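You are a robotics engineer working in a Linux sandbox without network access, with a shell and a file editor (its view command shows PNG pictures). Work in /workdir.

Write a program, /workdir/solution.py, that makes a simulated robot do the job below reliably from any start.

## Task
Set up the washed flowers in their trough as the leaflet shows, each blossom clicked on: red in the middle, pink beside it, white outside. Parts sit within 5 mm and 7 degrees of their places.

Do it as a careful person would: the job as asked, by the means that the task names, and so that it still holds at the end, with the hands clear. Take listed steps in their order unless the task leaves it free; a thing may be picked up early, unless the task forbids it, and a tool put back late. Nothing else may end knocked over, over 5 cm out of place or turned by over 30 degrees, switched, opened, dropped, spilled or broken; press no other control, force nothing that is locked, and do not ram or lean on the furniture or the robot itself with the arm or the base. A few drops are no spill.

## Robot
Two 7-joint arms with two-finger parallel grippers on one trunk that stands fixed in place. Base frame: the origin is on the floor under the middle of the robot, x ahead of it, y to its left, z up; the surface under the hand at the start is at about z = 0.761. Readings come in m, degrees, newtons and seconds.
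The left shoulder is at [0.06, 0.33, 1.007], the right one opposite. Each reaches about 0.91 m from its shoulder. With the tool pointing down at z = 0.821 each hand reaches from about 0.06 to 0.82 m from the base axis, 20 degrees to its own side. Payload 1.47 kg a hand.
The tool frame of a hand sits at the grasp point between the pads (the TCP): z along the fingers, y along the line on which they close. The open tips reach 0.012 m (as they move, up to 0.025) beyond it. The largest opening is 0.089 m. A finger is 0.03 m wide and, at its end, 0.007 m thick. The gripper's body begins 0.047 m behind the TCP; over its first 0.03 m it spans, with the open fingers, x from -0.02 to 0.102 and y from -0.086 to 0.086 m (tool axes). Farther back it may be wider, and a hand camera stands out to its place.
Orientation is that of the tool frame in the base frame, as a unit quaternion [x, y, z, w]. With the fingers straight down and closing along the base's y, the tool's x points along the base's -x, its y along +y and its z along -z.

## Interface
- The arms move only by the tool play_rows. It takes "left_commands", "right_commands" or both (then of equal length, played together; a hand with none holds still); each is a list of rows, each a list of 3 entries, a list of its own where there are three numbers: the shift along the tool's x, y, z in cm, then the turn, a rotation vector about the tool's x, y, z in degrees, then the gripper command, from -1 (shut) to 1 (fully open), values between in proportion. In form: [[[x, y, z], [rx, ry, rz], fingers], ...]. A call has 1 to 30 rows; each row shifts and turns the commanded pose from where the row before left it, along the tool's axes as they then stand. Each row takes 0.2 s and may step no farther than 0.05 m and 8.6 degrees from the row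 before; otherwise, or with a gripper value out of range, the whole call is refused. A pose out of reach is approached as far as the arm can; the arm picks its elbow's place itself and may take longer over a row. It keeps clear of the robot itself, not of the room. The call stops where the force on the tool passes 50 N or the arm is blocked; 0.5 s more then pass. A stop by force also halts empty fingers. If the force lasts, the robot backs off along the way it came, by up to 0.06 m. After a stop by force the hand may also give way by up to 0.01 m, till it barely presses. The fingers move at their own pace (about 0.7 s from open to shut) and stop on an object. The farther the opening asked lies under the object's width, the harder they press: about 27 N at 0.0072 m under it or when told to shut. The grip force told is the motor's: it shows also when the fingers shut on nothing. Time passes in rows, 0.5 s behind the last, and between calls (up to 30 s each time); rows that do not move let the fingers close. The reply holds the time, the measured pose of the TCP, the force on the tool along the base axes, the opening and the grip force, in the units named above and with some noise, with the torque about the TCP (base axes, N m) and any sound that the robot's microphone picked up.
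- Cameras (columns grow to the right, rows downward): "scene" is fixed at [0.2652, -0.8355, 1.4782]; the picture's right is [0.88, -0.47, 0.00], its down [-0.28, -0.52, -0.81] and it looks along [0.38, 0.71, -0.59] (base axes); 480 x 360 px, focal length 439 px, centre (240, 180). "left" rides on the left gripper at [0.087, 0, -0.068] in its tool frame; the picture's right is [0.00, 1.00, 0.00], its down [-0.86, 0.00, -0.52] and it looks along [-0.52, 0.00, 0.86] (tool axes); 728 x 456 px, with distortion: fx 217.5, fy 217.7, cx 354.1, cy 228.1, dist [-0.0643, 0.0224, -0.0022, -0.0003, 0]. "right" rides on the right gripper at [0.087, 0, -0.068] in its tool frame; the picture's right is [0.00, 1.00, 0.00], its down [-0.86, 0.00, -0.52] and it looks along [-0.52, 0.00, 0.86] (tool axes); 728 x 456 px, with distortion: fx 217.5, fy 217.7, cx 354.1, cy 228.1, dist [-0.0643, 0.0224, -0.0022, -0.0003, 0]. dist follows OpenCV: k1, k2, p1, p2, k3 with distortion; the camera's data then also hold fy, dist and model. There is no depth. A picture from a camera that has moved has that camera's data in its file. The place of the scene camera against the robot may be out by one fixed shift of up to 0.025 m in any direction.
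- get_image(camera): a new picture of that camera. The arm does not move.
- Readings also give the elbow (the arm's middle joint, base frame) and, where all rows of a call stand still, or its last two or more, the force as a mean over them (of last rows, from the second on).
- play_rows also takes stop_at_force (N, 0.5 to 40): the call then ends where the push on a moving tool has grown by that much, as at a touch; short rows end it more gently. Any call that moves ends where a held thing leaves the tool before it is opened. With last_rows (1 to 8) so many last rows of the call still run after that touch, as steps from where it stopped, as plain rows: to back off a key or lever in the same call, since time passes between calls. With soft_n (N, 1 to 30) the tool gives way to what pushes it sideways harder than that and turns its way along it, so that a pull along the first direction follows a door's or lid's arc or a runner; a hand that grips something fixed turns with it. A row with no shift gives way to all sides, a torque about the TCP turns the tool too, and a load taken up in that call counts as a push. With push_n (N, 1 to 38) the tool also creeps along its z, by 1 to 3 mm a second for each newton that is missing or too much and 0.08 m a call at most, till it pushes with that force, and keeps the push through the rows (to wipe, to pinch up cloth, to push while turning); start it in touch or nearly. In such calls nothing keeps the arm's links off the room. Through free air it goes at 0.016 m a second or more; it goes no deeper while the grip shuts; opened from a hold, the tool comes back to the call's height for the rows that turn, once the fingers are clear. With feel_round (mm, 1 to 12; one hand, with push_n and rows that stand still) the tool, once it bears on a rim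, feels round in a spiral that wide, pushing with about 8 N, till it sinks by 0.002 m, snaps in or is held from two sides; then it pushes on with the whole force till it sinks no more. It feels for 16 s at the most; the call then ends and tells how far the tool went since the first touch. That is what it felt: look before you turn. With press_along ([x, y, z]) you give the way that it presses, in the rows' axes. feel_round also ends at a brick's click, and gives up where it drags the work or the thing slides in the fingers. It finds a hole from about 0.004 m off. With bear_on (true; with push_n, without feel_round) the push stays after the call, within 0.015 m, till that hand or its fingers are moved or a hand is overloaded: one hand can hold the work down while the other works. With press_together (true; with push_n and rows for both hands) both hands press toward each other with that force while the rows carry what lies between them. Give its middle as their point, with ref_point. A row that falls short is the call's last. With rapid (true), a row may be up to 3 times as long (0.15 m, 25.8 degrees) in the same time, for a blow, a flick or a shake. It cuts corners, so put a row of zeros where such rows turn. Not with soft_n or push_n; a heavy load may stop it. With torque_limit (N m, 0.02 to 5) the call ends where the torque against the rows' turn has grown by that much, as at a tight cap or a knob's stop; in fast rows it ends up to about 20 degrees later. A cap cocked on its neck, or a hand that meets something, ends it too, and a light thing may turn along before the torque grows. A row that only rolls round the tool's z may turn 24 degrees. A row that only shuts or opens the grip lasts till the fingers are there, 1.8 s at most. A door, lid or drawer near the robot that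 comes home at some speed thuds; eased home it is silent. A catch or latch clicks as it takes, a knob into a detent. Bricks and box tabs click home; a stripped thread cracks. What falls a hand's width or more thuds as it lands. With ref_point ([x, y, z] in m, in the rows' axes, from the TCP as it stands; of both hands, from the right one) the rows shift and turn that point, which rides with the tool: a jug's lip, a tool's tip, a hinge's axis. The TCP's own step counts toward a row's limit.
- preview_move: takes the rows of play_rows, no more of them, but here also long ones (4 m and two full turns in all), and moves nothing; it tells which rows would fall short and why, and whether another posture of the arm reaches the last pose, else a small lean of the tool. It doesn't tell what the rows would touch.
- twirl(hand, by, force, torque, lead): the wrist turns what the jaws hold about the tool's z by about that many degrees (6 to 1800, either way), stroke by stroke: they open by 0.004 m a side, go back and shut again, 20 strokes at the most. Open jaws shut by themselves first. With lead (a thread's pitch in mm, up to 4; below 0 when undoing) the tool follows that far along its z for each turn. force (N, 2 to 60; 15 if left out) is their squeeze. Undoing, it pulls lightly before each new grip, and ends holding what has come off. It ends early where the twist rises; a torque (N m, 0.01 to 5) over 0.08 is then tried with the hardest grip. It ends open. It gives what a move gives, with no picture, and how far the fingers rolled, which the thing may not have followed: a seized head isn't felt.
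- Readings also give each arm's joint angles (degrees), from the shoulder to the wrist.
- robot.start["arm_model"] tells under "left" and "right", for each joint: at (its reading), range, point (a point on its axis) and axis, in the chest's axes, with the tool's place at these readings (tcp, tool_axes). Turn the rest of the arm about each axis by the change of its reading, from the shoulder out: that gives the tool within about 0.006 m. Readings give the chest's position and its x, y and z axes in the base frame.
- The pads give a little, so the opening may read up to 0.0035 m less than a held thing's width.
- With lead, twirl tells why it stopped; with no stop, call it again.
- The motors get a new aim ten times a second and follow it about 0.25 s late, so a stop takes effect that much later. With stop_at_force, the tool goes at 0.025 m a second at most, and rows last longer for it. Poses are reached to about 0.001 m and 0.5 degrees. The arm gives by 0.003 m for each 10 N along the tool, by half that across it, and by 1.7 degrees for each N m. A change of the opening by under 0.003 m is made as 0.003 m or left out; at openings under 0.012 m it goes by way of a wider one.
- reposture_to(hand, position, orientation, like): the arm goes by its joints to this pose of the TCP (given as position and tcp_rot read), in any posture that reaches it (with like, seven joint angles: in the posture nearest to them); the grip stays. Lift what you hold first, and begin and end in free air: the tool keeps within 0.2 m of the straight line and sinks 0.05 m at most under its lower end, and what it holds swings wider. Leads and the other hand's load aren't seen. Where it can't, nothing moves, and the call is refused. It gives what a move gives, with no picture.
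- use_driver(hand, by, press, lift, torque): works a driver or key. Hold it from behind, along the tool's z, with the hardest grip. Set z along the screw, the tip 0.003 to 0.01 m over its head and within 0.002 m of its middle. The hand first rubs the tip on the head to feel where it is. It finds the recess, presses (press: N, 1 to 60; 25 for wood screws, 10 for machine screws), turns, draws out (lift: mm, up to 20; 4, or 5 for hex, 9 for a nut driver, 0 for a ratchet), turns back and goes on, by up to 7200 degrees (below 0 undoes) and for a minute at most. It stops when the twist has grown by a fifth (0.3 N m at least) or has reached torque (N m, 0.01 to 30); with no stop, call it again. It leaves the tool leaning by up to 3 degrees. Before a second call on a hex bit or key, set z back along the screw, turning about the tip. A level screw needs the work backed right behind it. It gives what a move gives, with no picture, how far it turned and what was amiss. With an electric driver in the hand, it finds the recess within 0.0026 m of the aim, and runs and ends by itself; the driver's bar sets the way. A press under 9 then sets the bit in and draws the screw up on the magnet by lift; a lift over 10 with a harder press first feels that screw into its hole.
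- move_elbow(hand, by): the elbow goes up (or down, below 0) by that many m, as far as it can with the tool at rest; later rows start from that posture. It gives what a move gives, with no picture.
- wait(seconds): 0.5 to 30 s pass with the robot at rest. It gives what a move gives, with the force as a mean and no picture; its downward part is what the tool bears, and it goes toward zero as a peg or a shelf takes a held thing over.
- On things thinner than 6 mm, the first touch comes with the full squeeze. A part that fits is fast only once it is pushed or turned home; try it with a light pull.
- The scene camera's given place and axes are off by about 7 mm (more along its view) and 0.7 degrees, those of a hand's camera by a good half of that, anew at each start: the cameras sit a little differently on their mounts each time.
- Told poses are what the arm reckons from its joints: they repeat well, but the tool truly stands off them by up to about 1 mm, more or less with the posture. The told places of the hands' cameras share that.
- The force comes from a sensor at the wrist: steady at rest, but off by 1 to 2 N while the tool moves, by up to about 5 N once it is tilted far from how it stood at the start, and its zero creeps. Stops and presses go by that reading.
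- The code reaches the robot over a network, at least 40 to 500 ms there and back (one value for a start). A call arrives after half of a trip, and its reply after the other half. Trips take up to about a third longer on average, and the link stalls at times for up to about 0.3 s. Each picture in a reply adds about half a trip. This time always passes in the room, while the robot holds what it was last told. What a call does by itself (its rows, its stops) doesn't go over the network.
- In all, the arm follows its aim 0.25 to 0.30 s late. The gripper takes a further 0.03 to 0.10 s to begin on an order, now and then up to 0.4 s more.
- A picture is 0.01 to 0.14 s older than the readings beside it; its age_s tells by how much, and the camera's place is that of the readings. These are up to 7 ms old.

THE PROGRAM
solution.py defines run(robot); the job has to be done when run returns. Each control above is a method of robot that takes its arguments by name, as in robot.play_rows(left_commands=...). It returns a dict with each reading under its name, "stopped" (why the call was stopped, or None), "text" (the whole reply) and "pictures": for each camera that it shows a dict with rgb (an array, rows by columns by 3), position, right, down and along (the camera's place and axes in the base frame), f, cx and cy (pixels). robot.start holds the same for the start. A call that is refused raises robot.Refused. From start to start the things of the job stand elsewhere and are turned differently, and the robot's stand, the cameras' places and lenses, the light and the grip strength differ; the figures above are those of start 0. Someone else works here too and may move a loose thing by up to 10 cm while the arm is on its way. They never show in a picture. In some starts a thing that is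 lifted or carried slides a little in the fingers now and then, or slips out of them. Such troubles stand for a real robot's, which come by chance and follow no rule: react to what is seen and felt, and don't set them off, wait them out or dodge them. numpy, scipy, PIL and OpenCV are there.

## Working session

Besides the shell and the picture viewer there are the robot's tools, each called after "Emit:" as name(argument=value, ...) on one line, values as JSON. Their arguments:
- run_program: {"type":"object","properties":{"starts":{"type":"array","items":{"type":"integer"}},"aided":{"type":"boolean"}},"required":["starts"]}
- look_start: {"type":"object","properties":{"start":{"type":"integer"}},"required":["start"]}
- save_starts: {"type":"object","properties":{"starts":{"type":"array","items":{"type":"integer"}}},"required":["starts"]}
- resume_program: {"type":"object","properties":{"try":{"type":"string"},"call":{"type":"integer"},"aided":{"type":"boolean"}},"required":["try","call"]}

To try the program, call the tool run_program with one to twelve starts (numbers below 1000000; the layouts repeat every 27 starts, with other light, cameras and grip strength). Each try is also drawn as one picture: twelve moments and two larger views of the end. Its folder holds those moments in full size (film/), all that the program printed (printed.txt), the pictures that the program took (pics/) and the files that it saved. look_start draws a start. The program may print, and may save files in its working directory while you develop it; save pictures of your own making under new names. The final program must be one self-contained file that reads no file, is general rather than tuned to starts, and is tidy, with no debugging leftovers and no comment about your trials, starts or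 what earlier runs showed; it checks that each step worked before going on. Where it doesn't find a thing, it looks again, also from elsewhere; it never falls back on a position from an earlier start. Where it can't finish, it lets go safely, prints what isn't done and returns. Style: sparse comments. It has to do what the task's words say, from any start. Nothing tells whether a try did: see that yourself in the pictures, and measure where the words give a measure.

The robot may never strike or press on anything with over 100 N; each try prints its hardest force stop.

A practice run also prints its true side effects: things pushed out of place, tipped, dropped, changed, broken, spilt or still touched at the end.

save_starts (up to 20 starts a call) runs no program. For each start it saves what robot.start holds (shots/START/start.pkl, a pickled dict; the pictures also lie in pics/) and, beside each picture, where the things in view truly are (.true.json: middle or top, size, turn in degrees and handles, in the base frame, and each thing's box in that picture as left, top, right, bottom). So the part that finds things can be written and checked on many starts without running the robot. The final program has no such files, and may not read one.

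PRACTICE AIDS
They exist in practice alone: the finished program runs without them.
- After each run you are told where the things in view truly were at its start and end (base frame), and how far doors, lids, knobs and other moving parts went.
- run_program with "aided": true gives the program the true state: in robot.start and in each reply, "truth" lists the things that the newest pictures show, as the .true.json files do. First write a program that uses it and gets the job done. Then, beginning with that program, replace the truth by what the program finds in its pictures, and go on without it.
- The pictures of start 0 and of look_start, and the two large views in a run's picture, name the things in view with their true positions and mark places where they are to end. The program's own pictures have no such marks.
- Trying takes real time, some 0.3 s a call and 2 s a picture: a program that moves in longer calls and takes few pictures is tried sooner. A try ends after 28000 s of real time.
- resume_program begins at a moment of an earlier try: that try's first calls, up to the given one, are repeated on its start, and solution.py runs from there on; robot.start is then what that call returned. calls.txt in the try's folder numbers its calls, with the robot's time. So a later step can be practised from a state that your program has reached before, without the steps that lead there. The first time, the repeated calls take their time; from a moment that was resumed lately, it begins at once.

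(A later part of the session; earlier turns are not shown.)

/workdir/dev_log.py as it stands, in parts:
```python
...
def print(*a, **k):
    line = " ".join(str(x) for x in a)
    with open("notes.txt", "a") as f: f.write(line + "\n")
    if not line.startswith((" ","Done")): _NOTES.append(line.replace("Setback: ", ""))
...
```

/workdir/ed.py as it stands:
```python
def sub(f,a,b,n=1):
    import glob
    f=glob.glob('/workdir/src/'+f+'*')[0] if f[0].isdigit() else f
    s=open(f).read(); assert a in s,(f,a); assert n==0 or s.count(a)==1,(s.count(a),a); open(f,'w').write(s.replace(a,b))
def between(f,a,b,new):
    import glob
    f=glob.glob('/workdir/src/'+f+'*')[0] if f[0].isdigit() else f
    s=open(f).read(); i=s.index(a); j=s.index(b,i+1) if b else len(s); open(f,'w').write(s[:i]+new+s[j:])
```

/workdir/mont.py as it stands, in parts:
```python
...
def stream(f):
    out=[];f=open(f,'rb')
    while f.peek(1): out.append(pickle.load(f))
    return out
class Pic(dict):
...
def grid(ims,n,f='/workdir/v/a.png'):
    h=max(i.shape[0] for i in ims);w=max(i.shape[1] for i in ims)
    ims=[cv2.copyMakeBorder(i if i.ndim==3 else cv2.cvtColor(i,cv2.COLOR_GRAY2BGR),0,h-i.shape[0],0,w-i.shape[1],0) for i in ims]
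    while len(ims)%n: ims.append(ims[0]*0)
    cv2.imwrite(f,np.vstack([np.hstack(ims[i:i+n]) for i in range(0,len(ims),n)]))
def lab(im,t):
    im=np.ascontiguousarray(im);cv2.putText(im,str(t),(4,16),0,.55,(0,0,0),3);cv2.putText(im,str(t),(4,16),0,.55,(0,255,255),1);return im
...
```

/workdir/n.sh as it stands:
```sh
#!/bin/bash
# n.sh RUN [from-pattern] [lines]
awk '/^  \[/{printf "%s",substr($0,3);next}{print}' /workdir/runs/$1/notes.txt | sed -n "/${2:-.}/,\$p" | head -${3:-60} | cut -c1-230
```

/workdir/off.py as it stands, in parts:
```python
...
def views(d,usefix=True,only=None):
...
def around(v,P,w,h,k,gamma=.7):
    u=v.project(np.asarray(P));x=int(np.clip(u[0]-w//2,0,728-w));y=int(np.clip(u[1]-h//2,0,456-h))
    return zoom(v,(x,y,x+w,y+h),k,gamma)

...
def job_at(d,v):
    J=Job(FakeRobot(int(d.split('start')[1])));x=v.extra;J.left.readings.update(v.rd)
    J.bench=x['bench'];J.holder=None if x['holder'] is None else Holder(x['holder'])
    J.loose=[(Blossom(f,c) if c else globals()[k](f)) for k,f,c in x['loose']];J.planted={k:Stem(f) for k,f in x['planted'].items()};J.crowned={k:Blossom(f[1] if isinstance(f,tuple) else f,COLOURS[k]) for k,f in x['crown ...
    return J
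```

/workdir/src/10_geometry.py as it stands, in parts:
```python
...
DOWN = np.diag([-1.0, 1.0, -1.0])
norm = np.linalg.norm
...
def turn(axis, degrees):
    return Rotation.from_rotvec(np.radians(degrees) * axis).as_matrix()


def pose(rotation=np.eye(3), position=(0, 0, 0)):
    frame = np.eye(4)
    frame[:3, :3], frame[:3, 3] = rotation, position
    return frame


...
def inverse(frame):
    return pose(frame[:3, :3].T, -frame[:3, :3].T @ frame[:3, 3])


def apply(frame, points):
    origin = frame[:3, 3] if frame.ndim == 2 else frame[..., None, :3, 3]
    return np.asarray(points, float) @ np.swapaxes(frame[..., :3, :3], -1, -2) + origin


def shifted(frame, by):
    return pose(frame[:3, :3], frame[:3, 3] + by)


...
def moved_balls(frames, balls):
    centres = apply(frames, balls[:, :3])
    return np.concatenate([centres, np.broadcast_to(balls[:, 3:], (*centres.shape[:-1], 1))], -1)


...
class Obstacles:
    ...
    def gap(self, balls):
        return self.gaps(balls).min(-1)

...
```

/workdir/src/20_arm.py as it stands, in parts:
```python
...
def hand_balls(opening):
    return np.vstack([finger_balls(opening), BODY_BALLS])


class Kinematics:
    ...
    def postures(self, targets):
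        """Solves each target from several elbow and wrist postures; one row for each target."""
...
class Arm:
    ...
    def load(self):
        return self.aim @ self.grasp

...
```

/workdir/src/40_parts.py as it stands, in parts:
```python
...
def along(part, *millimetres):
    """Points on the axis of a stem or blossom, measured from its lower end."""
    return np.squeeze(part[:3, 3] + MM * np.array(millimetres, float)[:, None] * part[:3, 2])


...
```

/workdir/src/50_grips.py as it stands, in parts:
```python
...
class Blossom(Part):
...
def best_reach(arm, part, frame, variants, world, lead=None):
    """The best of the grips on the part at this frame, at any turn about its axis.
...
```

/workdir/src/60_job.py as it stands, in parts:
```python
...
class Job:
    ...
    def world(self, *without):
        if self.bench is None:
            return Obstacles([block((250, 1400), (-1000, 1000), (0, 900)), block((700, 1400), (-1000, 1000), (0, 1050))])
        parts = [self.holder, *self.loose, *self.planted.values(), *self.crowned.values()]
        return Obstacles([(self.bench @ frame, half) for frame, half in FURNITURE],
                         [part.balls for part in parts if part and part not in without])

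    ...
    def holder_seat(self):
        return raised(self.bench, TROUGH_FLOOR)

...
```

Emit:
run_program(starts=[0,2,4,5,7,8,10,23,26], aided=true)

```text
start 0: the program ran to its end; ended at 1235 s after 601 calls; force stops 0; side effects: none; picture: runs/012_start0/film.png
truly, at the start (base frame, m): stem holder middle [0.45, -0.111, 0.807], turned -71.0 degrees; leafy stem middle [0.385, 0.097, 0.774], turned 71.0 degrees; leafy stem middle [0.612, 0.154, 0.781], turned 165.0 degrees; leafy stem middle [0.461, 0.175, 0.781], turned -101.0 degrees; leafy stem middle [0.518, 0.145, 0.783], turned -39.0 degrees; leafy stem middle [0.411, 0.158, 0.779], turned 81.0 degrees; white blossom middle [0.544, -0.299, 0.788], turned 163.0 degrees; pink blossom middle [0.496, -0.235, 0.788], turned -88.0 degrees; red blossom middle [0.608, -0.375, 0.788], turned 33.0 degrees; pink blossom middle [0.584, -0.192, 0.788], turned -88.0 degrees; white blossom middle [0.438, -0.32, 0.788], turned -145.0 degrees; flower board middle [0.513, -0.024, 0.78], turned -88.0 degrees; flower trough middle [0.573, -0.022, 0.791], turned -88.0 degrees; flower leaflet middle [0.791, -0.374, 0.893], turned -88.0 degrees
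truly, at the end (base frame, m): stem holder middle [0.572, -0.024, 0.813], turned 92.0 degrees; leafy stem middle [0.574, -0.069, 0.88], turned 31.0 degrees; leafy stem middle [0.572, -0.025, 0.891], turned 108.0 degrees; leafy stem middle [0.569, 0.061, 0.866], turned 52.0 degrees; leafy stem middle [0.571, 0.02, 0.88], turned 43.0 degrees; leafy stem middle [0.575, -0.11, 0.866], turned 37.0 degrees; pink blossom middle [0.576, -0.089, 0.967], turned -72.0 degrees; red blossom middle [0.572, -0.025, 0.98], turned 63.0 degrees; pink blossom middle [0.571, 0.04, 0.967], turned -57.0 degrees; white blossom middle [0.577, -0.147, 0.948], turned -132.0 degrees; flower leaflet middle [0.791, -0.374, 0.893], turned -88.0 degrees
the stem is no longer under the hand. x2 the fingers did not get hold of the stem. The flowers are set up.
real 1439 cpu 184 views 163 MB 241

start 2: the program ran to its end; ended at 865 s after 467 calls; force stops 0; side effects: none; picture: runs/012_start2/film.png
truly, at the start (base frame, m): stem holder middle [0.436, -0.087, 0.809], turned -74.0 degrees; leafy stem middle [0.501, 0.125, 0.784], turned -96.0 degrees; leafy stem middle [0.587, 0.165, 0.784], turned -164.0 degrees; leafy stem middle [0.483, 0.388, 0.776], turned -79.0 degrees; leafy stem middle [0.484, 0.083, 0.784], turned 55.0 degrees; leafy stem middle [0.494, 0.171, 0.784], turned 44.0 degrees; white blossom middle [0.652, -0.235, 0.79], turned 43.0 degrees; pink blossom middle [0.44, -0.245, 0.79], turned -92.0 degrees; red blossom middle [0.592, -0.339, 0.79], turned -88.0 degrees; pink blossom middle [0.585, -0.153, 0.79], turned 47.0 degrees; white blossom middle [0.518, -0.258, 0.79], turned -97.0 degrees; flower board middle [0.535, -0.014, 0.782],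 turned -88.0 degrees; flower trough middle [0.595, -0.012, 0.793], turned -88.0 degrees
truly, at the end (base frame, m): stem holder middle [0.594, -0.013, 0.815], turned -88.0 degrees; leafy stem middle [0.596, -0.057, 0.882], turned 86.0 degrees; leafy stem middle [0.587, 0.165, 0.784], turned -164.0 degrees; leafy stem middle [0.593, -0.013, 0.893], turned -32.0 degrees; leafy stem middle [0.591, 0.073, 0.868], turned 89.0 degrees; leafy stem middle [0.593, 0.031, 0.882], turned 98.0 degrees; white blossom middle [0.652, -0.235, 0.79], turned 43.0 degrees; pink blossom middle [0.44, -0.245, 0.79], turned -92.0 degrees; red blossom middle [0.592, -0.339, 0.79], turned -88.0 degrees; pink blossom middle [0.585, -0.153, 0.79], turned 47.0 degrees; white blossom middle [0.518, -0.258, 0.79], turned -97.0 degrees
the stem cannot be gripped. x7 Not done: outer right stem, middle red blossom, inner left pink blossom, inner right pink blossom, outer left white blossom, outer right white blossom.
real 958 cpu 176 views 163 MB 250

start 4: the program ran to its end; ended at 1089 s after 627 calls; force stops 0; side effects: none; picture: runs/012_start4/film.png
truly, at the start (base frame, m): stem holder middle [0.591, -0.007, 0.816], turned -90.0 degrees; leafy stem middle [0.759, 0.386, 0.782], turned 67.0 degrees; leafy stem middle [0.605, 0.125, 0.79], turned 47.0 degrees; leafy stem middle [0.568, 0.11, 0.795], turned 164.0 degrees; leafy stem middle [0.52, 0.018, 0.785], turned -32.0 degrees; leafy stem middle [0.615, 0.335, 0.79], turned 100.0 degrees; white blossom middle [0.708, -0.256, 0.797], turned -89.0 degrees; pink blossom middle [0.521, -0.276, 0.797], turned 96.0 degrees; red blossom middle [0.729, -0.355, 0.797], turned 7.0 degrees; pink blossom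 middle [0.641, -0.193, 0.797], turned -59.0 degrees; white blossom middle [0.619, -0.297, 0.797], turned -89.0 degrees; flower board middle [0.641, -0.006, 0.789], turned -89.0 degrees; flower trough middle [0.701, -0.006, 0.8], turned -89.0 degrees
truly, at the end (base frame, m): stem holder middle [0.566, -0.068, 0.816], turned 71.0 degrees; leafy stem middle [0.759, 0.386, 0.782], turned 67.0 degrees; leafy stem middle [0.605, 0.125, 0.79], turned 47.0 degrees; leafy stem middle [0.554, 0.118, 0.794], turned 159.0 degrees; leafy stem middle [0.52, 0.018, 0.785], turned -32.0 degrees; leafy stem middle [0.615, 0.335, 0.79], turned 100.0 degrees; white blossom middle [0.708, -0.256, 0.797], turned -89.0 degrees; pink blossom middle [0.521, -0.276, 0.797], turned 96.0 degrees; red blossom middle [0.729, -0.355, 0.797], turned 7.0 degrees; pink blossom middle [0.641, -0.193, 0.797], turned -59.0 degrees; white blossom middle [0.619, -0.297, 0.797], turned -89.0 degrees
the holder could not be picked up. x6 the holder is not where it was seen. Not done: holder in the trough, middle stem, inner left stem, inner right stem, outer left stem, outer right stem, middle red blossom, inner left pink blossom, inner right pink blossom, outer left white blossom, outer right white blossom.
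real 1160 cpu 142 views 185 MB 247

start 5: the program ran to its end; ended at 898 s after 453 calls; force stops 0; side effects: none; picture: runs/012_start5/film.png
truly, at the start (base frame, m): stem holder middle [0.528, 0.168, 0.813], turned 98.0 degrees; leafy stem middle [0.583, 0.252, 0.788], turned 173.0 degrees; leafy stem middle [0.496, 0.385, 0.788], turned -35.0 degrees; leafy stem middle [0.471, 0.296, 0.791], turned -18.0 degrees; leafy stem middle [0.568, 0.05, 0.788], turned -1.0 degrees; leafy stem middle [0.631, 0.447, 0.785], turned -106.0 degrees; white blossom middle [0.71, -0.167, 0.794], turned 161.0 degrees; pink blossom middle [0.56, -0.134, 0.794], turned -72.0 degrees; red blossom middle [0.726, -0.282, 0.794], turned -90.0 degrees; pink blossom middle [0.683, -0.045, 0.794], turned 117.0 degrees; white blossom middle [0.593, -0.218, 0.794], turned 82.0 degrees; flower trough middle [0.636, 0.089, 0.798], turned -84.0 degrees; flower board middle [0.576, 0.083, 0.786], turned -84.0 degrees
truly, at the end (base frame, m): stem holder middle [0.634, 0.09, 0.819], turned 96.0 degrees; leafy stem middle [0.633, 0.09, 0.897], turned 102.0 degrees; leafy stem middle [0.638, 0.046, 0.886], turned 92.0 degrees; leafy stem middle [0.625, 0.176, 0.873], turned 96.0 degrees; leafy stem middle [0.629, 0.134, 0.886], turned 94.0 degrees; leafy stem middle [0.642, 0.005, 0.873], turned 76.0 degrees; white blossom middle [0.646, -0.031, 0.954], turned -121.0 degrees; pink blossom middle [0.628, 0.154, 0.973], turned 21.0 degrees; red blossom middle [0.633, 0.09, 0.986], turned -9.0 degrees; pink blossom middle [0.641, 0.027, 0.973], turned 125.0 degrees; white blossom middle [0.622, 0.212, 0.954], turned -140.0 degrees; flower board middle [0.576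, 0.083, 0.786], turned -84.0 degrees
truly, parts that move: nozzle turns from 0 (shut) to 90 (open) degrees: 0 at the start, 0 to 0 on the way, 0 at the end
the pink blossom is not where it was seen. The flowers are set up.
real 953 cpu 112 views 120 MB 242

start 7: the program ran to its end; ended at 949 s after 505 calls; force stops 0; side effects: none; picture: runs/012_start7/film.png
truly, at the start (base frame, m): stem holder middle [0.446, 0.214, 0.798], turned 7.0 degrees; leafy stem middle [0.405, 0.32, 0.772], turned -39.0 degrees; leafy stem middle [0.621, 0.312, 0.768], turned 166.0 degrees; leafy stem middle [0.469, 0.249, 0.774], turned 83.0 degrees; leafy stem middle [0.446, 0.383, 0.773], turned 133.0 degrees; leafy stem middle [0.459, 0.128, 0.772], turned -180.0 degrees; white blossom middle [0.561, -0.172, 0.779], turned -89.0 degrees; pink blossom middle [0.407, -0.122, 0.779], turned 103.0 degrees; red blossom middle [0.567, -0.295, 0.779], turned -11.0 degrees; pink blossom middle [0.537, -0.1, 0.779], turned 32.0 degrees; white blossom middle [0.416, -0.193, 0.779], turned -177.0 degrees; flower trough middle [0.55, 0.078, 0.782], turned -89.0 degrees; flower board middle [0.49, 0.076, 0.771], turned -89.0 degrees; flower leaflet middle [0.782, -0.272, 0.884], turned -92.0 degrees
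truly, at the end (base frame, m): stem holder middle [0.55, 0.079, 0.804], turned -88.0 degrees; leafy stem middle [0.547, 0.165, 0.857], turned -148.0 degrees; leafy stem middle [0.551, 0.035, 0.871], turned 166.0 degrees; leafy stem middle [0.55, 0.079, 0.882], turned 154.0 degrees; leafy stem middle [0.552, -0.007, 0.857], turned -37.0 degrees; leafy stem middle [0.548, 0.124, 0.871], turned 98.0 degrees; white blossom middle [0.553, -0.043, 0.939], turned -88.0 degrees; pink blossom middle [0.547, 0.144, 0.958], turned 152.0 degrees; red blossom middle [0.55, 0.079, 0.971], turned 65.0 degrees; pink blossom middle [0.552, 0.015, 0.958], turned 3.0 degrees; white blossom middle [0.545, 0.202, 0.939], turned -83.0 degrees; flower board middle [0.49, 0.076, 0.771], turned -89.0 degrees; flower leaflet middle [0.782, -0.272, 0.884], turned -92.0 degrees; flower trough middle [0.55, 0.078, 0.782], turned -88.0 degrees
the stem is not where it was seen. The flowers are set up.
real 1133 cpu 119 views 125 MB 242

start 8: the program ran to its end; ended at 1008 s after 460 calls; force stops 0; side effects: none; picture: runs/012_start8/film.png
truly, at the start (base frame, m): stem holder middle [0.538, 0.002, 0.805], turned 96.0 degrees; leafy stem middle [0.66, 0.232, 0.778], turned -42.0 degrees; leafy stem middle [0.453, 0.291, 0.774], turned 61.0 degrees; leafy stem middle [0.493, 0.351, 0.779], turned 13.0 degrees; leafy stem middle [0.687, 0.383, 0.779], turned 179.0 degrees; leafy stem middle [0.477, 0.19, 0.778], turned -121.0 degrees; white blossom middle [0.629, -0.201, 0.786], turned -174.0 degrees; pink blossom middle [0.566, -0.147, 0.786], turned 91.0 degrees; red blossom middle [0.621, -0.289, 0.786], turned 81.0 degrees; pink blossom middle [0.671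, -0.129, 0.786], turned -139.0 degrees; white blossom middle [0.449, -0.235, 0.786], turned 67.0 degrees; flower board middle [0.56, 0.06, 0.778], turned -92.0 degrees; flower trough middle [0.62, 0.058, 0.789], turned -92.0 degrees
truly, at the end (base frame, m): stem holder middle [0.621, 0.056, 0.811], turned 89.0 degrees; leafy stem middle [0.619, -0.03, 0.864], turned 25.0 degrees; leafy stem middle [0.623, 0.142, 0.864], turned 37.0 degrees; leafy stem middle [0.621, 0.056, 0.889], turned 81.0 degrees; leafy stem middle [0.62, 0.012, 0.878], turned 92.0 degrees; leafy stem middle [0.622, 0.101, 0.878], turned 59.0 degrees; white blossom middle [0.617, -0.066, 0.946], turned 112.0 degrees; pink blossom middle [0.623, 0.121, 0.965], turned 150.0 degrees; red blossom middle [0.621, 0.056, 0.978], turned 140.0 degrees; pink blossom middle [0.62, -0.008, 0.965], turned -170.0 degrees; white blossom middle [0.624, 0.178, 0.946], turned 97.0 degrees; flower board middle [0.56, 0.059, 0.778], turned -92.0 degrees
The flowers are set up.
real 1241 cpu 108 views 107 MB 241

start 10: the program ran to its end; ended at 818 s after 408 calls; force stops 0; side effects: none; picture: runs/012_start10/film.png
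truly, at the start (base frame, m): stem holder middle [0.593, -0.079, 0.811], turned -92.0 degrees; leafy stem middle [0.753, 0.297, 0.781], turned 44.0 degrees; leafy stem middle [0.771, 0.152, 0.783], turned -170.0 degrees; leafy stem middle [0.697, 0.05, 0.786], turned 116.0 degrees; leafy stem middle [0.638, 0.275, 0.783], turned -38.0 degrees; leafy stem middle [0.585, 0.071, 0.786], turned -118.0 degrees; white blossom middle [0.743, -0.325, 0.792], turned 127.0 degrees; pink blossom middle [0.629, -0.299, 0.792], turned 113.0 degrees; red blossom middle [0.701, -0.459, 0.792], turned 79.0 degrees; pink blossom middle [0.709, -0.231, 0.792], turned 94.0 degrees; white blossom middle [0.612, -0.41, 0.792], turned 81.0 degrees; tall wardrobe door middle [0.745, 0.772, 1.026], turned to 0.0 degrees (shut 0.0, open 100.0); flower board middle [0.643, -0.081, 0.784], turned -92.0 degrees; flower trough middle [0.703, -0.083, 0.795], turned -92.0 degrees
truly, at the end (base frame, m): stem holder middle [0.704, -0.085, 0.817], turned -92.0 degrees; leafy stem middle [0.706, -0.04, 0.884], turned 48.0 degrees; leafy stem middle [0.771, 0.152, 0.783], turned -170.0 degrees; leafy stem middle [0.703, -0.129, 0.884], turned 70.0 degrees; leafy stem middle [0.707, 0.001, 0.87], turned 90.0 degrees; leafy stem middle [0.705, -0.085, 0.895], turned 32.0 degrees; white blossom middle [0.743, -0.325, 0.792], turned 127.0 degrees; pink blossom middle [0.629, -0.299, 0.792], turned 113.0 degrees; red blossom middle [0.701, -0.459, 0.792], turned 79.0 degrees; pink blossom middle [0.709, -0.231, 0.792], turned 94.0 degrees; white blossom middle [0.612, -0.41, 0.792], turned 81.0 degrees
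truly, parts that move: tall wardrobe door turns from 0 (shut) to 100 (open) degrees: 0 at the start, 0 to 0 on the way, 0 at the end
the stem cannot be gripped. x7 Not done: outer right stem, middle red blossom, inner left pink blossom, inner right pink blossom, outer left white blossom, outer right white blossom.
real 916 cpu 178 views 143 MB 253

start 23: the program ran to its end; ended at 1035 s after 453 calls; force stops 0; side effects: none; picture: runs/012_start23/film.png
truly, at the start (base frame, m): stem holder middle [0.467, -0.033, 0.814], turned -115.0 degrees; leafy stem middle [0.48, 0.352, 0.793], turned -18.0 degrees; leafy stem middle [0.484, 0.139, 0.789], turned 114.0 degrees; leafy stem middle [0.588, 0.199, 0.788], turned 97.0 degrees; leafy stem middle [0.41, 0.254, 0.787], turned 122.0 degrees; leafy stem middle [0.447, 0.36, 0.789], turned -98.0 degrees; white blossom middle [0.586, -0.264, 0.795], turned 21.0 degrees; pink blossom middle [0.506, -0.177, 0.795], turned -87.0 degrees; red blossom middle [0.657, -0.358, 0.785], turned 106.0 degrees; pink blossom middle [0.607, -0.101, 0.795], turned -126.0 degrees; white blossom middle [0.501, -0.301, 0.795], turned -107.0 degrees; flower board middle [0.52, 0.034, 0.787], turned -87.0 degrees; flower trough middle [0.58, 0.037, 0.799], turned -87.0 degrees
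truly, at the end (base frame, m): stem holder middle [0.581, 0.037, 0.82], turned -87.0 degrees; leafy stem middle [0.581, 0.037, 0.898], turned -20.0 degrees; leafy stem middle [0.579, 0.082, 0.888], turned 86.0 degrees; leafy stem middle [0.576, 0.123, 0.874], turned 62.0 degrees; leafy stem middle [0.585, -0.049, 0.874], turned -39.0 degrees; leafy stem middle [0.583, -0.007, 0.888], turned 86.0 degrees; white blossom middle [0.587, -0.085, 0.955], turned -6.0 degrees; pink blossom middle [0.578, 0.102, 0.974], turned -23.0 degrees; red blossom middle [0.581, 0.037, 0.988], turned -136.0 degrees; pink blossom middle [0.584, -0.027, 0.974], turned 59.0 degrees; white blossom middle [0.575, 0.16, 0.955], turned -150.0 degrees; flower board middle [0.52, 0.034, 0.787], turned -87.0 degrees
the pink blossom is not where it was seen. The flowers are set up.
real 1150 cpu 109 views 112 MB 240

start 26: the program ran to its end; ended at 1076 s after 502 calls; force stops 0; side effects: none; picture: runs/012_start26/film.png
truly, at the start (base frame, m): stem holder middle [0.45, -0.1, 0.813], turned -107.0 degrees; leafy stem middle [0.443, 0.251, 0.787], turned 130.0 degrees; leafy stem middle [0.45, 0.08, 0.788], turned 140.0 degrees; leafy stem middle [0.632, 0.102, 0.785], turned -76.0 degrees; leafy stem middle [0.589, 0.287, 0.855], turned 130.0 degrees; leafy stem middle [0.408, 0.133, 0.782], turned -78.0 degrees; white blossom middle [0.638, -0.335, 0.794], turned 66.0 degrees; pink blossom middle [0.429, -0.285, 0.794], turned 131.0 degrees; red blossom middle [0.599, -0.417, 0.794], turned -170.0 degrees; pink blossom middle [0.549, -0.24, 0.794], turned 108.0 degrees; white blossom middle [0.522, -0.386, 0.794], turned -50.0 degrees; flower board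 middle [0.529, -0.066, 0.786], turned -87.0 degrees; flower trough middle [0.589, -0.063, 0.797], turned -87.0 degrees; microfibre cloth middle [0.818, -0.002, 0.781], its own corners [[0.759, 0.059, 0.775], [0.757, 0.049, 0.781], [0.749, 0.047, 0.787], [0.764, 0.059, 0.792]], 28% lying open
truly, at the end (base frame, m): stem holder middle [0.588, -0.063, 0.819], turned -87.0 degrees; leafy stem middle [0.591, -0.108, 0.886], turned 78.0 degrees; leafy stem middle [0.586, -0.019, 0.886], turned -56.0 degrees; leafy stem middle [0.593, -0.149, 0.872], turned 73.0 degrees; leafy stem middle [0.588, -0.063, 0.897], turned 94.0 degrees; leafy stem middle [0.584, 0.022, 0.872], turned -30.0 degrees; white blossom middle [0.596, -0.185, 0.954], turned -33.0 degrees; pink blossom middle [0.592, -0.128, 0.973], turned 95.0 degrees; red blossom middle [0.588, -0.063, 0.986], turned -139.0 degrees; pink blossom middle [0.584, 0.001, 0.973], turned 62.0 degrees; white blossom middle [0.582, 0.059, 0.954], turned 100.0 degrees; tall wardrobe door middle [0.55, 0.793, 1.028], turned to 0.0 degrees (shut 0.0, open 100.0)
truly, parts that move: tall wardrobe door turns from 0 (shut) to 100 (open) degrees: 0 at the start, 0 to 0 on the way, 0 at the end; nozzle turns from 0 (shut) to 90 (open) degrees: 0 at the start, 0 to 0 on the way, 0 at the end
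the stem does not stand in its tube. The flowers are set up.
real 1282 cpu 117 views 128 MB 242
```

```bash
cd /workdir && sort -k2 -n mem.log | tail -1; cat > s.sh <<'E'
#!/bin/bash
# summary without fits
./n.sh $1 "${2:-.}" 2000 | sed 's/\[[0-9]*[lr] [0-9]*\]//g' | grep -v "^  fit\|lower\|^$\|^  stop" | head -${3:-40}
E
cat > b.sh <<'E'
#!/bin/bash
# lines before each setback
for r in "$@"; do echo "== $r"; ./n.sh $r . 2000 | grep -B${B:-4} -m${M:-3} "^Setback\|^While\|CRASH" | sed 's/\(\[[0-9]*[lr] [0-9]*\]\)\{5,\}/[..]/'; done
E
chmod +x s.sh b.sh; ./s.sh 012_start4 . 14; ./b.sh 012_start{0,5,7,23,26}; cat > t1.py <<'E'
from off import *
ims=[]
for d,P in (('012_start2',[.587,.165,.784]),('012_start10',[.771,.152,.783]),('012_start4',[.59,.05,.79])):
    V=views(d,only=[]);L=load(d);x=L[20]['extra']
    for k,f,c in x['loose']:
        if k=='Stem' and norm(along(f,80)-P)<.02: print(d,apply(inverse(x['bench']),along(f,0,160)).ravel()*1e3)
    ims+=[lab(around(V[i],P,200,150,2)[0],i) for i in (5,6,9)]
grid(ims,3)
E
python t1.py
```

```text
02:12 1961 oom_kill 1
  stock h1 s1 s1 s0 s3 s0 p5 p4 w2 r3 w4
  choose holder [-109.3 -0.1 -0.3 -109.5 -0.1 26.7] right ASIDE [1.6 0.3 0.2] call 47
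  took right holder 0.0152 tilt 0 tip [0.0 0.0 56.0] call 58
  choose holder [-134.6 -89.7 -0.7 -134.6 -89.7 26.3] right ASIDE [1.1 0.1 0.1] call 62
  took right holder 0.0152 tilt 0 tip [0.0 0.0 56.0] call 73
  choose holder [-135.1 -89.8 0.5 -135.1 -89.8 27.5] right ASIDE [1.1 0.0 0.0] call 77
  took right holder 0.0152 tilt 0 tip [0.0 0.0 56.0] call 88
  choose holder [-134.6 -89.7 0.0 -134.6 -89.7 27.0] right ASIDE [1.1 0.0 0.0] call 92
  took right holder 0.0152 tilt 0 tip [0.0 0.0 56.0] call 103
Setback: the holder could not be picked up.
  stock h1 s1 s0 s1 s5 s1 p4 p3 w1 r2 w4
  choose holder [-134.9 -89.9 -0.5 -135.1 -89.8 26.5] right ASIDE [1.7 0.2 0.3] call 142
  took right holder 0.0152 tilt 0 tip [0.0 0.0 56.0] call 153
  choose holder [-135.2 -59.7 -0.9 -135.1 -59.7 26.1] right ASIDE [0.9 0.0 0.1] call 157
== 012_start0
Done: inner right stem.
  choose stem [-231.7 199.6 -7.3 -77.9 174.4 28.9] left ASIDE [3.6 2.0 0.5] call 190
[59l 382][60l 387]  fit37 stem [1.2 -1.1 0.9 1.6 0.9 -0.0] 0.70 59,60
[61l 394]  fit38 stem [1.4 1.1 -21.8 -1.0 1.2 -0.0] 0.55 61
Setback: the stem is no longer under the hand.
--
  choose stem [-26.6 184.9 4.2 -181.9 219.3 21.7] left ASIDE [3.2 2.0 0.6] call 238
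[77l 475][78l 478]  fit41 stem [0.6 1.6 -1.0 1.4 -0.1 0.0] 0.63 77,78
[79l 485]  fit42 stem [-1.1 -0.3 -0.5 -0.3 0.6 0.0] 0.54 79
  stop l 487.2 touch  0.0181
Setback: the fingers did not get hold of the stem.
[..]  stock s2 s1 p1 r3 w1 p2 w3
  choose stem [-28.4 180.0 0.5 -180.8 223.8 21.8] right ASIDE [3.5 2.3 0.4] call 288
[95r 570][96r 573]  fit45 stem [-1.2 -2.6 1.0 -1.9 0.2 -0.0] 0.64 95,96
[97r 582]  fit46 stem [-0.6 1.8 -12.3 0.2 0.5 0.0] 0.76 97
Setback: the stem is no longer under the hand.
== 012_start5
Done: inner left pink blossom.
  choose pink blossom [43.6 -143.1 -4.7 43.6 -143.1 22.3] right  [3.3 1.0 0.7] call 312
[86r 617][87r 624]  fit57 socket [0.0 0.0 0.0 0.0 0.0 0.0] 0.00 86x,87x
[88r 633]  fit58 socket [-2.1 0.9 1.8 0.0 0.0 -0.0] 0.29 86x,87x,88x
Setback: the pink blossom is not where it was seen.
== 012_start7
  took left stem 0.0076 tilt 90 tip [6.0 0.0 156.0] call 191
  choose stem [-110.0 -79.9 9.8 -110.0 79.9 18.2] left  [3.0 0.6 0.8] call 196
[59l 357][60l 360]  fit37 stem [-9.1 -1.1 4.1 -2.2 1.8 -0.0] 0.23 59x,60x
[61l 364]  fit38 stem [-9.1 1.0 4.4 -3.2 1.2 -0.0] 0.24 59x,60x,61x
Setback: the stem is not where it was seen.
== 012_start23
  choose pink blossom [30.7 -141.0 -4.8 30.7 -141.0 22.2] right  [3.6 1.3 0.6] call 304
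[77r 712][78r 718]  fit48 socket [-0.5 -0.1 2.3 0.1 -2.4 -0.0] 0.10 77x,78x
[79r 722]  fit49 socket [-1.7 4.6 -0.9 0.0 -0.0 0.0] 0.77 77x,78x,79
[80r 729]  fit50 socket [-0.7 4.7 -1.3 0.0 0.0 0.0] 0.74 77x,78x,79,80x
Setback: the pink blossom is not where it was seen.
== 012_start26
  lower 18.0
[60l 389][61r 389]  fit47 stem [1.7 1.1 -4.3 -1.3 0.2 -0.0] 0.45 60x,61
[62l 394]  fit48 stem [1.9 1.4 -4.1 -1.8 0.6 -0.0] 0.38 60x,61,62x
[63l 399]  fit49 stem [2.0 1.2 -4.0 -1.4 0.2 -0.0] 0.43 60x,61,62x,63
Setback: the stem does not stand in its tube.[ WARN:0@0.529] global loadsave.cpp:275 findDecoder imread_('/workdir/runs/012_start2/pics/007_left.png'): can't open/read file: check file path/integrity
Traceback (most recent call last):
  File "/workdir/t1.py", line 4, in <module>
    V=views(d,only=[]);L=load(d);x=L[20]['extra']
  File "/workdir/off.py", line 16, in views
    v=View(e['pic'],a);a.mounts.append(v.mount);v.index=len(V);v.truth=e['truth'];v.tag=e['tag'];v.rd=e['readings'];v.extra=e.get('extra');V.append(v)
  File "/workdir/src/30_view.py", line 32, in __init__
    self.rgb = np.ascontiguousarray(picture["rgb"], np.uint8)
                                    ~~~~~~~^^^^^^^
  File "/workdir/mont.py", line 8, in __missing__
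    def __missing__(s,k): return cv2.imread(s['file'])[...,::-1]
                                 ~~~~~~~~~~~~~~~~~~~~~^^^^^^^^^^
TypeError: 'NoneType' object is not subscriptable
```

View /workdir/v/a.png

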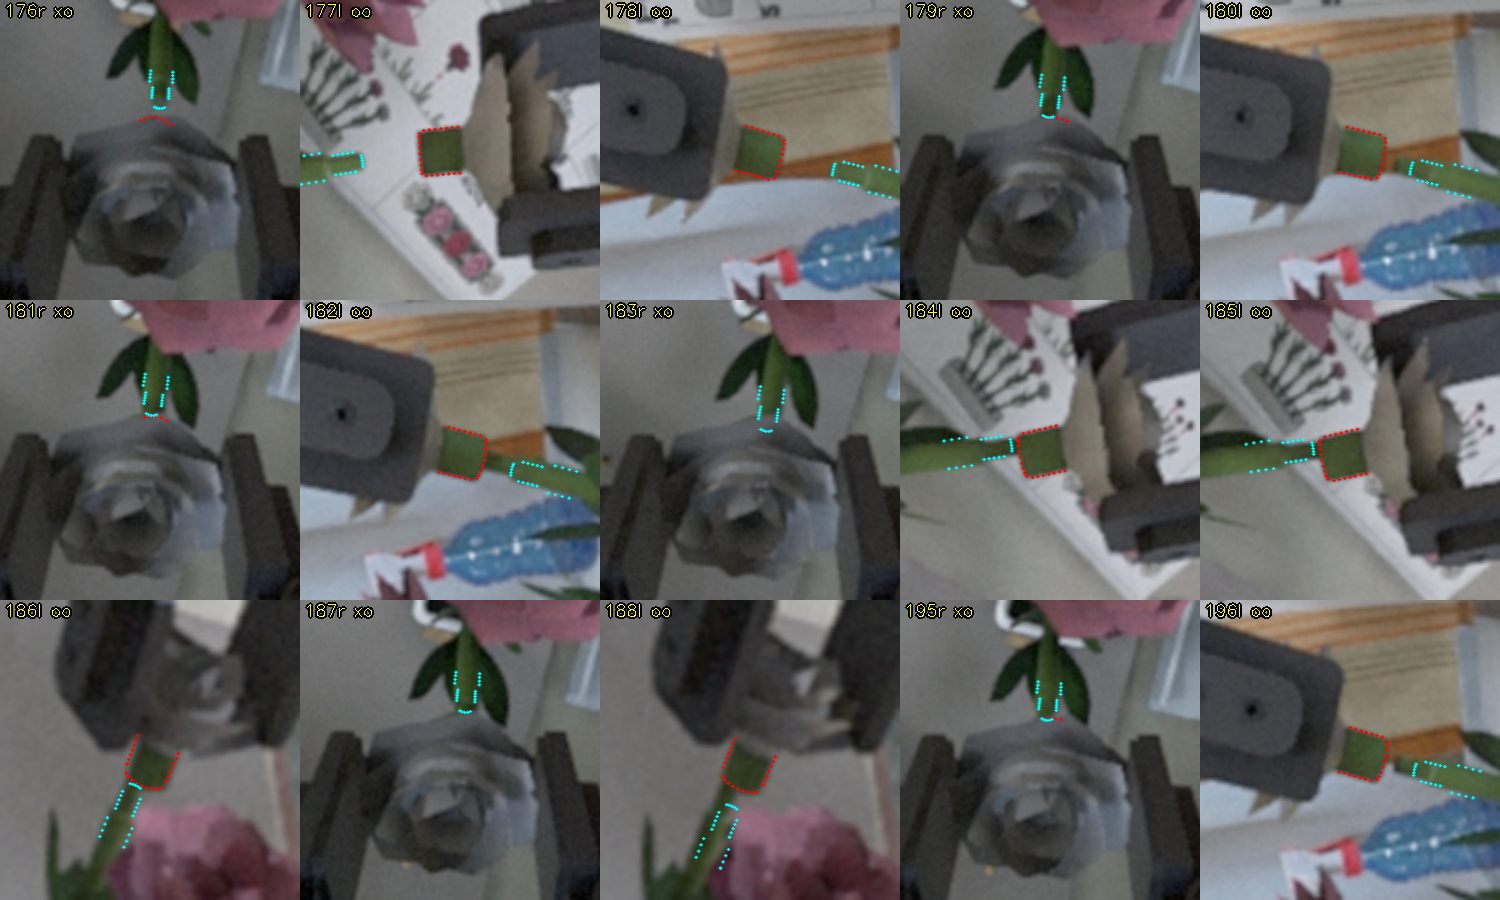

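```bash
cd /workdir && ls runs/012_start2/pics/*.png | head -9 | xargs -n1 basename | tr '\n' ' '; head -10 runs/012_start2/calls.txt | tr '\n' ';'; python - <<'E'
from mont import *
print([e['extra']['call'] for e in load('012_start2')][:8])
print([(c['name'],c.get('refused')) for c in stream('runs/012_start2/calls.pkl')][:9])
E
```

```text
000_left.png 000_right.png 000_scene.png 003_left.png 008_left.png 010_left.png 013_left.png 016_left.png 019_left.png 1 1.7 s reposture_to;2 2.9 s reposture_to;3 3.0 s get_image;4 4.9 s reposture_to;5 6.6 s play_rows;6 8.9 s reposture_to;7 9.0 s get_image;8 11.4 s play_rows;9 11.5 s get_image;10 13.2 s play_rows;[3, 7, 9, 11, 14, 16, 18, 20]
[('reposture_to', None), ('reposture_to', None), ('get_image', None), ('reposture_to', None), ('play_rows', None), ('reposture_to', None), ('get_image', None), ('play_rows', None), ('get_image', None)]
```

```bash
cd /workdir && python - <<'E'
from ed import *
between('mont.py',"    for e in L: e['pic']","    return L\n","""    P=sorted(glob.glob(f'/workdir/runs/{d}/pics/*.png'),key=lambda p:int(os.path.basename(p).split('_')[0]));P=P[len(P)-len(L):]
    for e,p in zip(L,P): assert e['side'] in p; e['pic']=Pic(e['pic'],file=p)
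""")
E
python t1.py
```

```text
012_start2 [-20.31 254.35   2.49  17.86  99.88  19.26]
012_start10 [ 84.45 164.13  -6.77  35.98 312.85  26.88]
```

View /workdir/v/a.png

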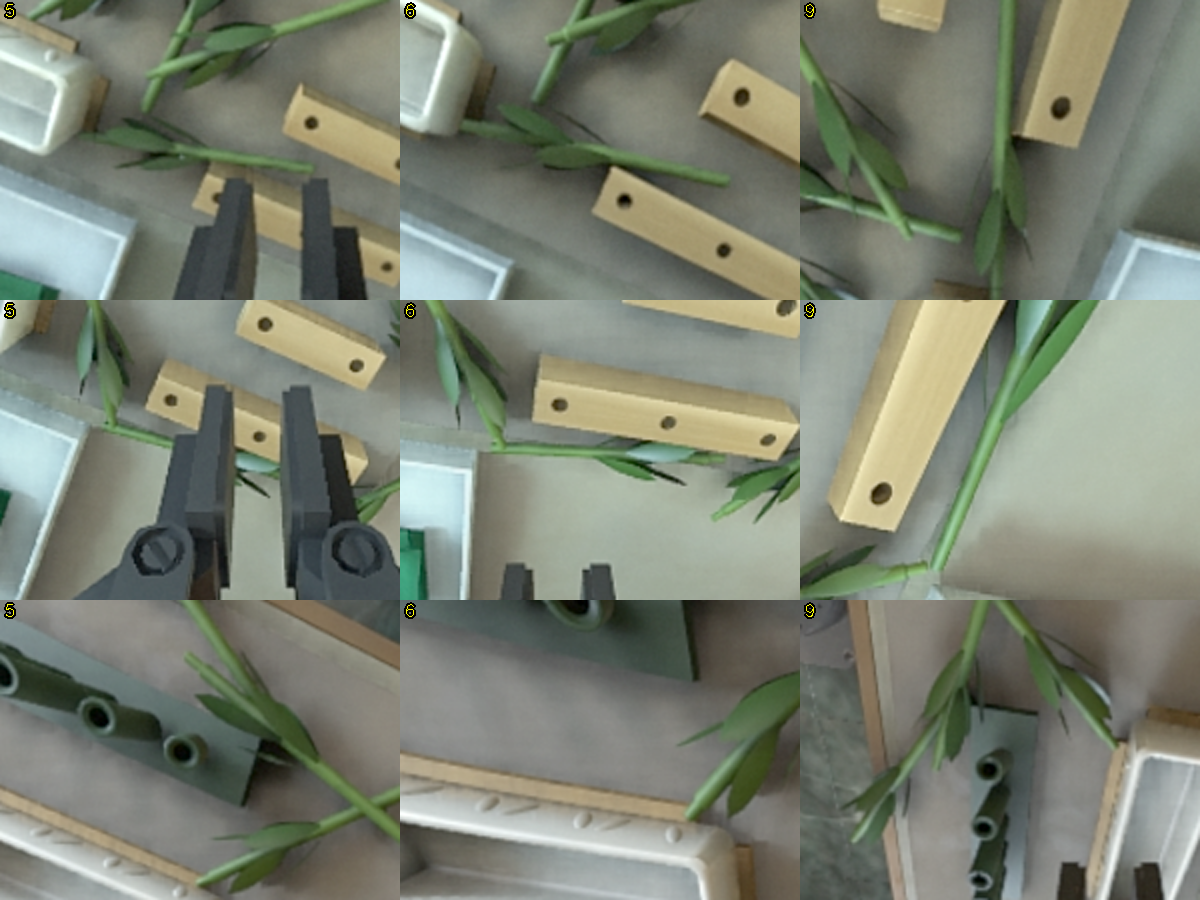

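```bash
cd /workdir && cat >> off.py <<'E'
class _E:
    def __init__(s,x): s.extra=x;s.rd=x['readings']
def job_call(d,call):
    C=stream(f'/workdir/runs/{d}/calls.pkl');x=[c['state'] for c in C if c['state']['call']==call][0]
    J=job_at(d,_E(x))
    for a in J.arms:
        s=x['arms'][a.side];a.aim=s['aim'];a.opening=s['opening'];a.grasp=s['grasp']
        if s['held']: k,f,c=s['held'];a.held=Blossom(f,c) if c else globals()[k](f)
    return J
E
cat > t1.py <<'E'
from off import *
J=job_call('012_start4',47);h=J.loose[0];w=J.world(h)
for a in J.arms:
  for c,vs in h.styles:
    p=best_reach(a,h,h.frame,vs,w);q=best_reach(a,h,J.holder_seat,vs,w,.06);T=J.holder_seat@vs[0][1]
    print(a.side,c,p.cost,q.cost,w.gap(moved_balls(T,hand_balls(.028)))*1e3,a.kinematics.postures([T,shifted(T,.06*Z)])[1].min(1))
E
python t1.py
```

```text
left 1.0 0.5018086221270948 inf 18.82900363668866 [inf inf]
left 0.6666666666666666 0.6094054333453109 inf 16.860324691770508 [inf inf]
left 0.3333333333333333 0.5899592974128983 inf 16.724927126889014 [inf inf]
left 0.0 0.5932802438641186 inf 17.31668569698959 [inf inf]
left 0.3333333333333333 0.5953515543661873 inf 16.724927126888897 [inf inf]
left 0.6666666666666666 0.4885932105127031 inf 16.860324691770384 [inf inf]
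right 1.0 0.26978503624025035 inf 18.82900363668866 [inf inf]
right 0.6666666666666666 0.32006373930952886 inf 16.860324691770508 [inf inf]
right 0.3333333333333333 0.3080286580904884 inf 16.724927126889014 [inf inf]
right 0.0 0.3348115899890942 inf 17.31668569698959 [inf inf]
right 0.3333333333333333 0.31406767893886345 inf 16.724927126888897 [inf inf]
right 0.6666666666666666 0.27084452644649104 inf 16.860324691770384 [inf inf]
```

```bash
cd /workdir && cat > t1.py <<'E'
from off import *
J=job_call('012_start4',47);print(J.bench[:3,3],J.left.kinematics.points[0],J.right.kinematics.points[0])
for a in J.arms[1:]:
  for x in (.64,.66,.68,.7,.72,.74):
    out=[]
    for tilt in (0,5,10,20):
      for z in (.86,.92):
        T=pose(turn(Z,25)@DOWN@turn(Y,-tilt),(x,0,z));j,s=a.kinematics.postures([T]);i=s[0].argmin();out.append((float(s[0,i].round(1)),int(j[0,i,3])))
    print(x,out)
E
python t1.py
```

```text
[ 0.7  -0.01  0.78] [0.06 0.33 1.01] [ 0.06 -0.33  1.01]
0.64 [(1.1, 64), (1.5, 58), (0.8, 74), (0.9, 68), (0.7, 81), (0.6, 77), (0.6, 93), (0.5, 91)]
0.66 [(1.8, 56), (2.4, 48), (1.1, 67), (1.3, 61), (0.8, 75), (0.9, 71), (0.7, 88), (0.6, 85)]
0.68 [(2.9, 44), (inf, 31), (1.6, 58), (2.1, 51), (1.1, 68), (1.1, 63), (0.8, 82), (0.7, 80)]
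0.7 [(inf, 22), (inf, 39), (2.6, 47), (3.4, 37), (1.4, 60), (1.9, 54), (0.9, 76), (0.8, 73)]
0.72 [(inf, 43), (inf, 36), (inf, 29), (inf, 14), (2.3, 50), (3.0, 42), (1.0, 70), (1.1, 66)]
0.74 [(inf, 34), (inf, 26), (inf, 17), (inf, 41), (4.0, 33), (inf, 25), (1.3, 62), (1.5, 58)]
```

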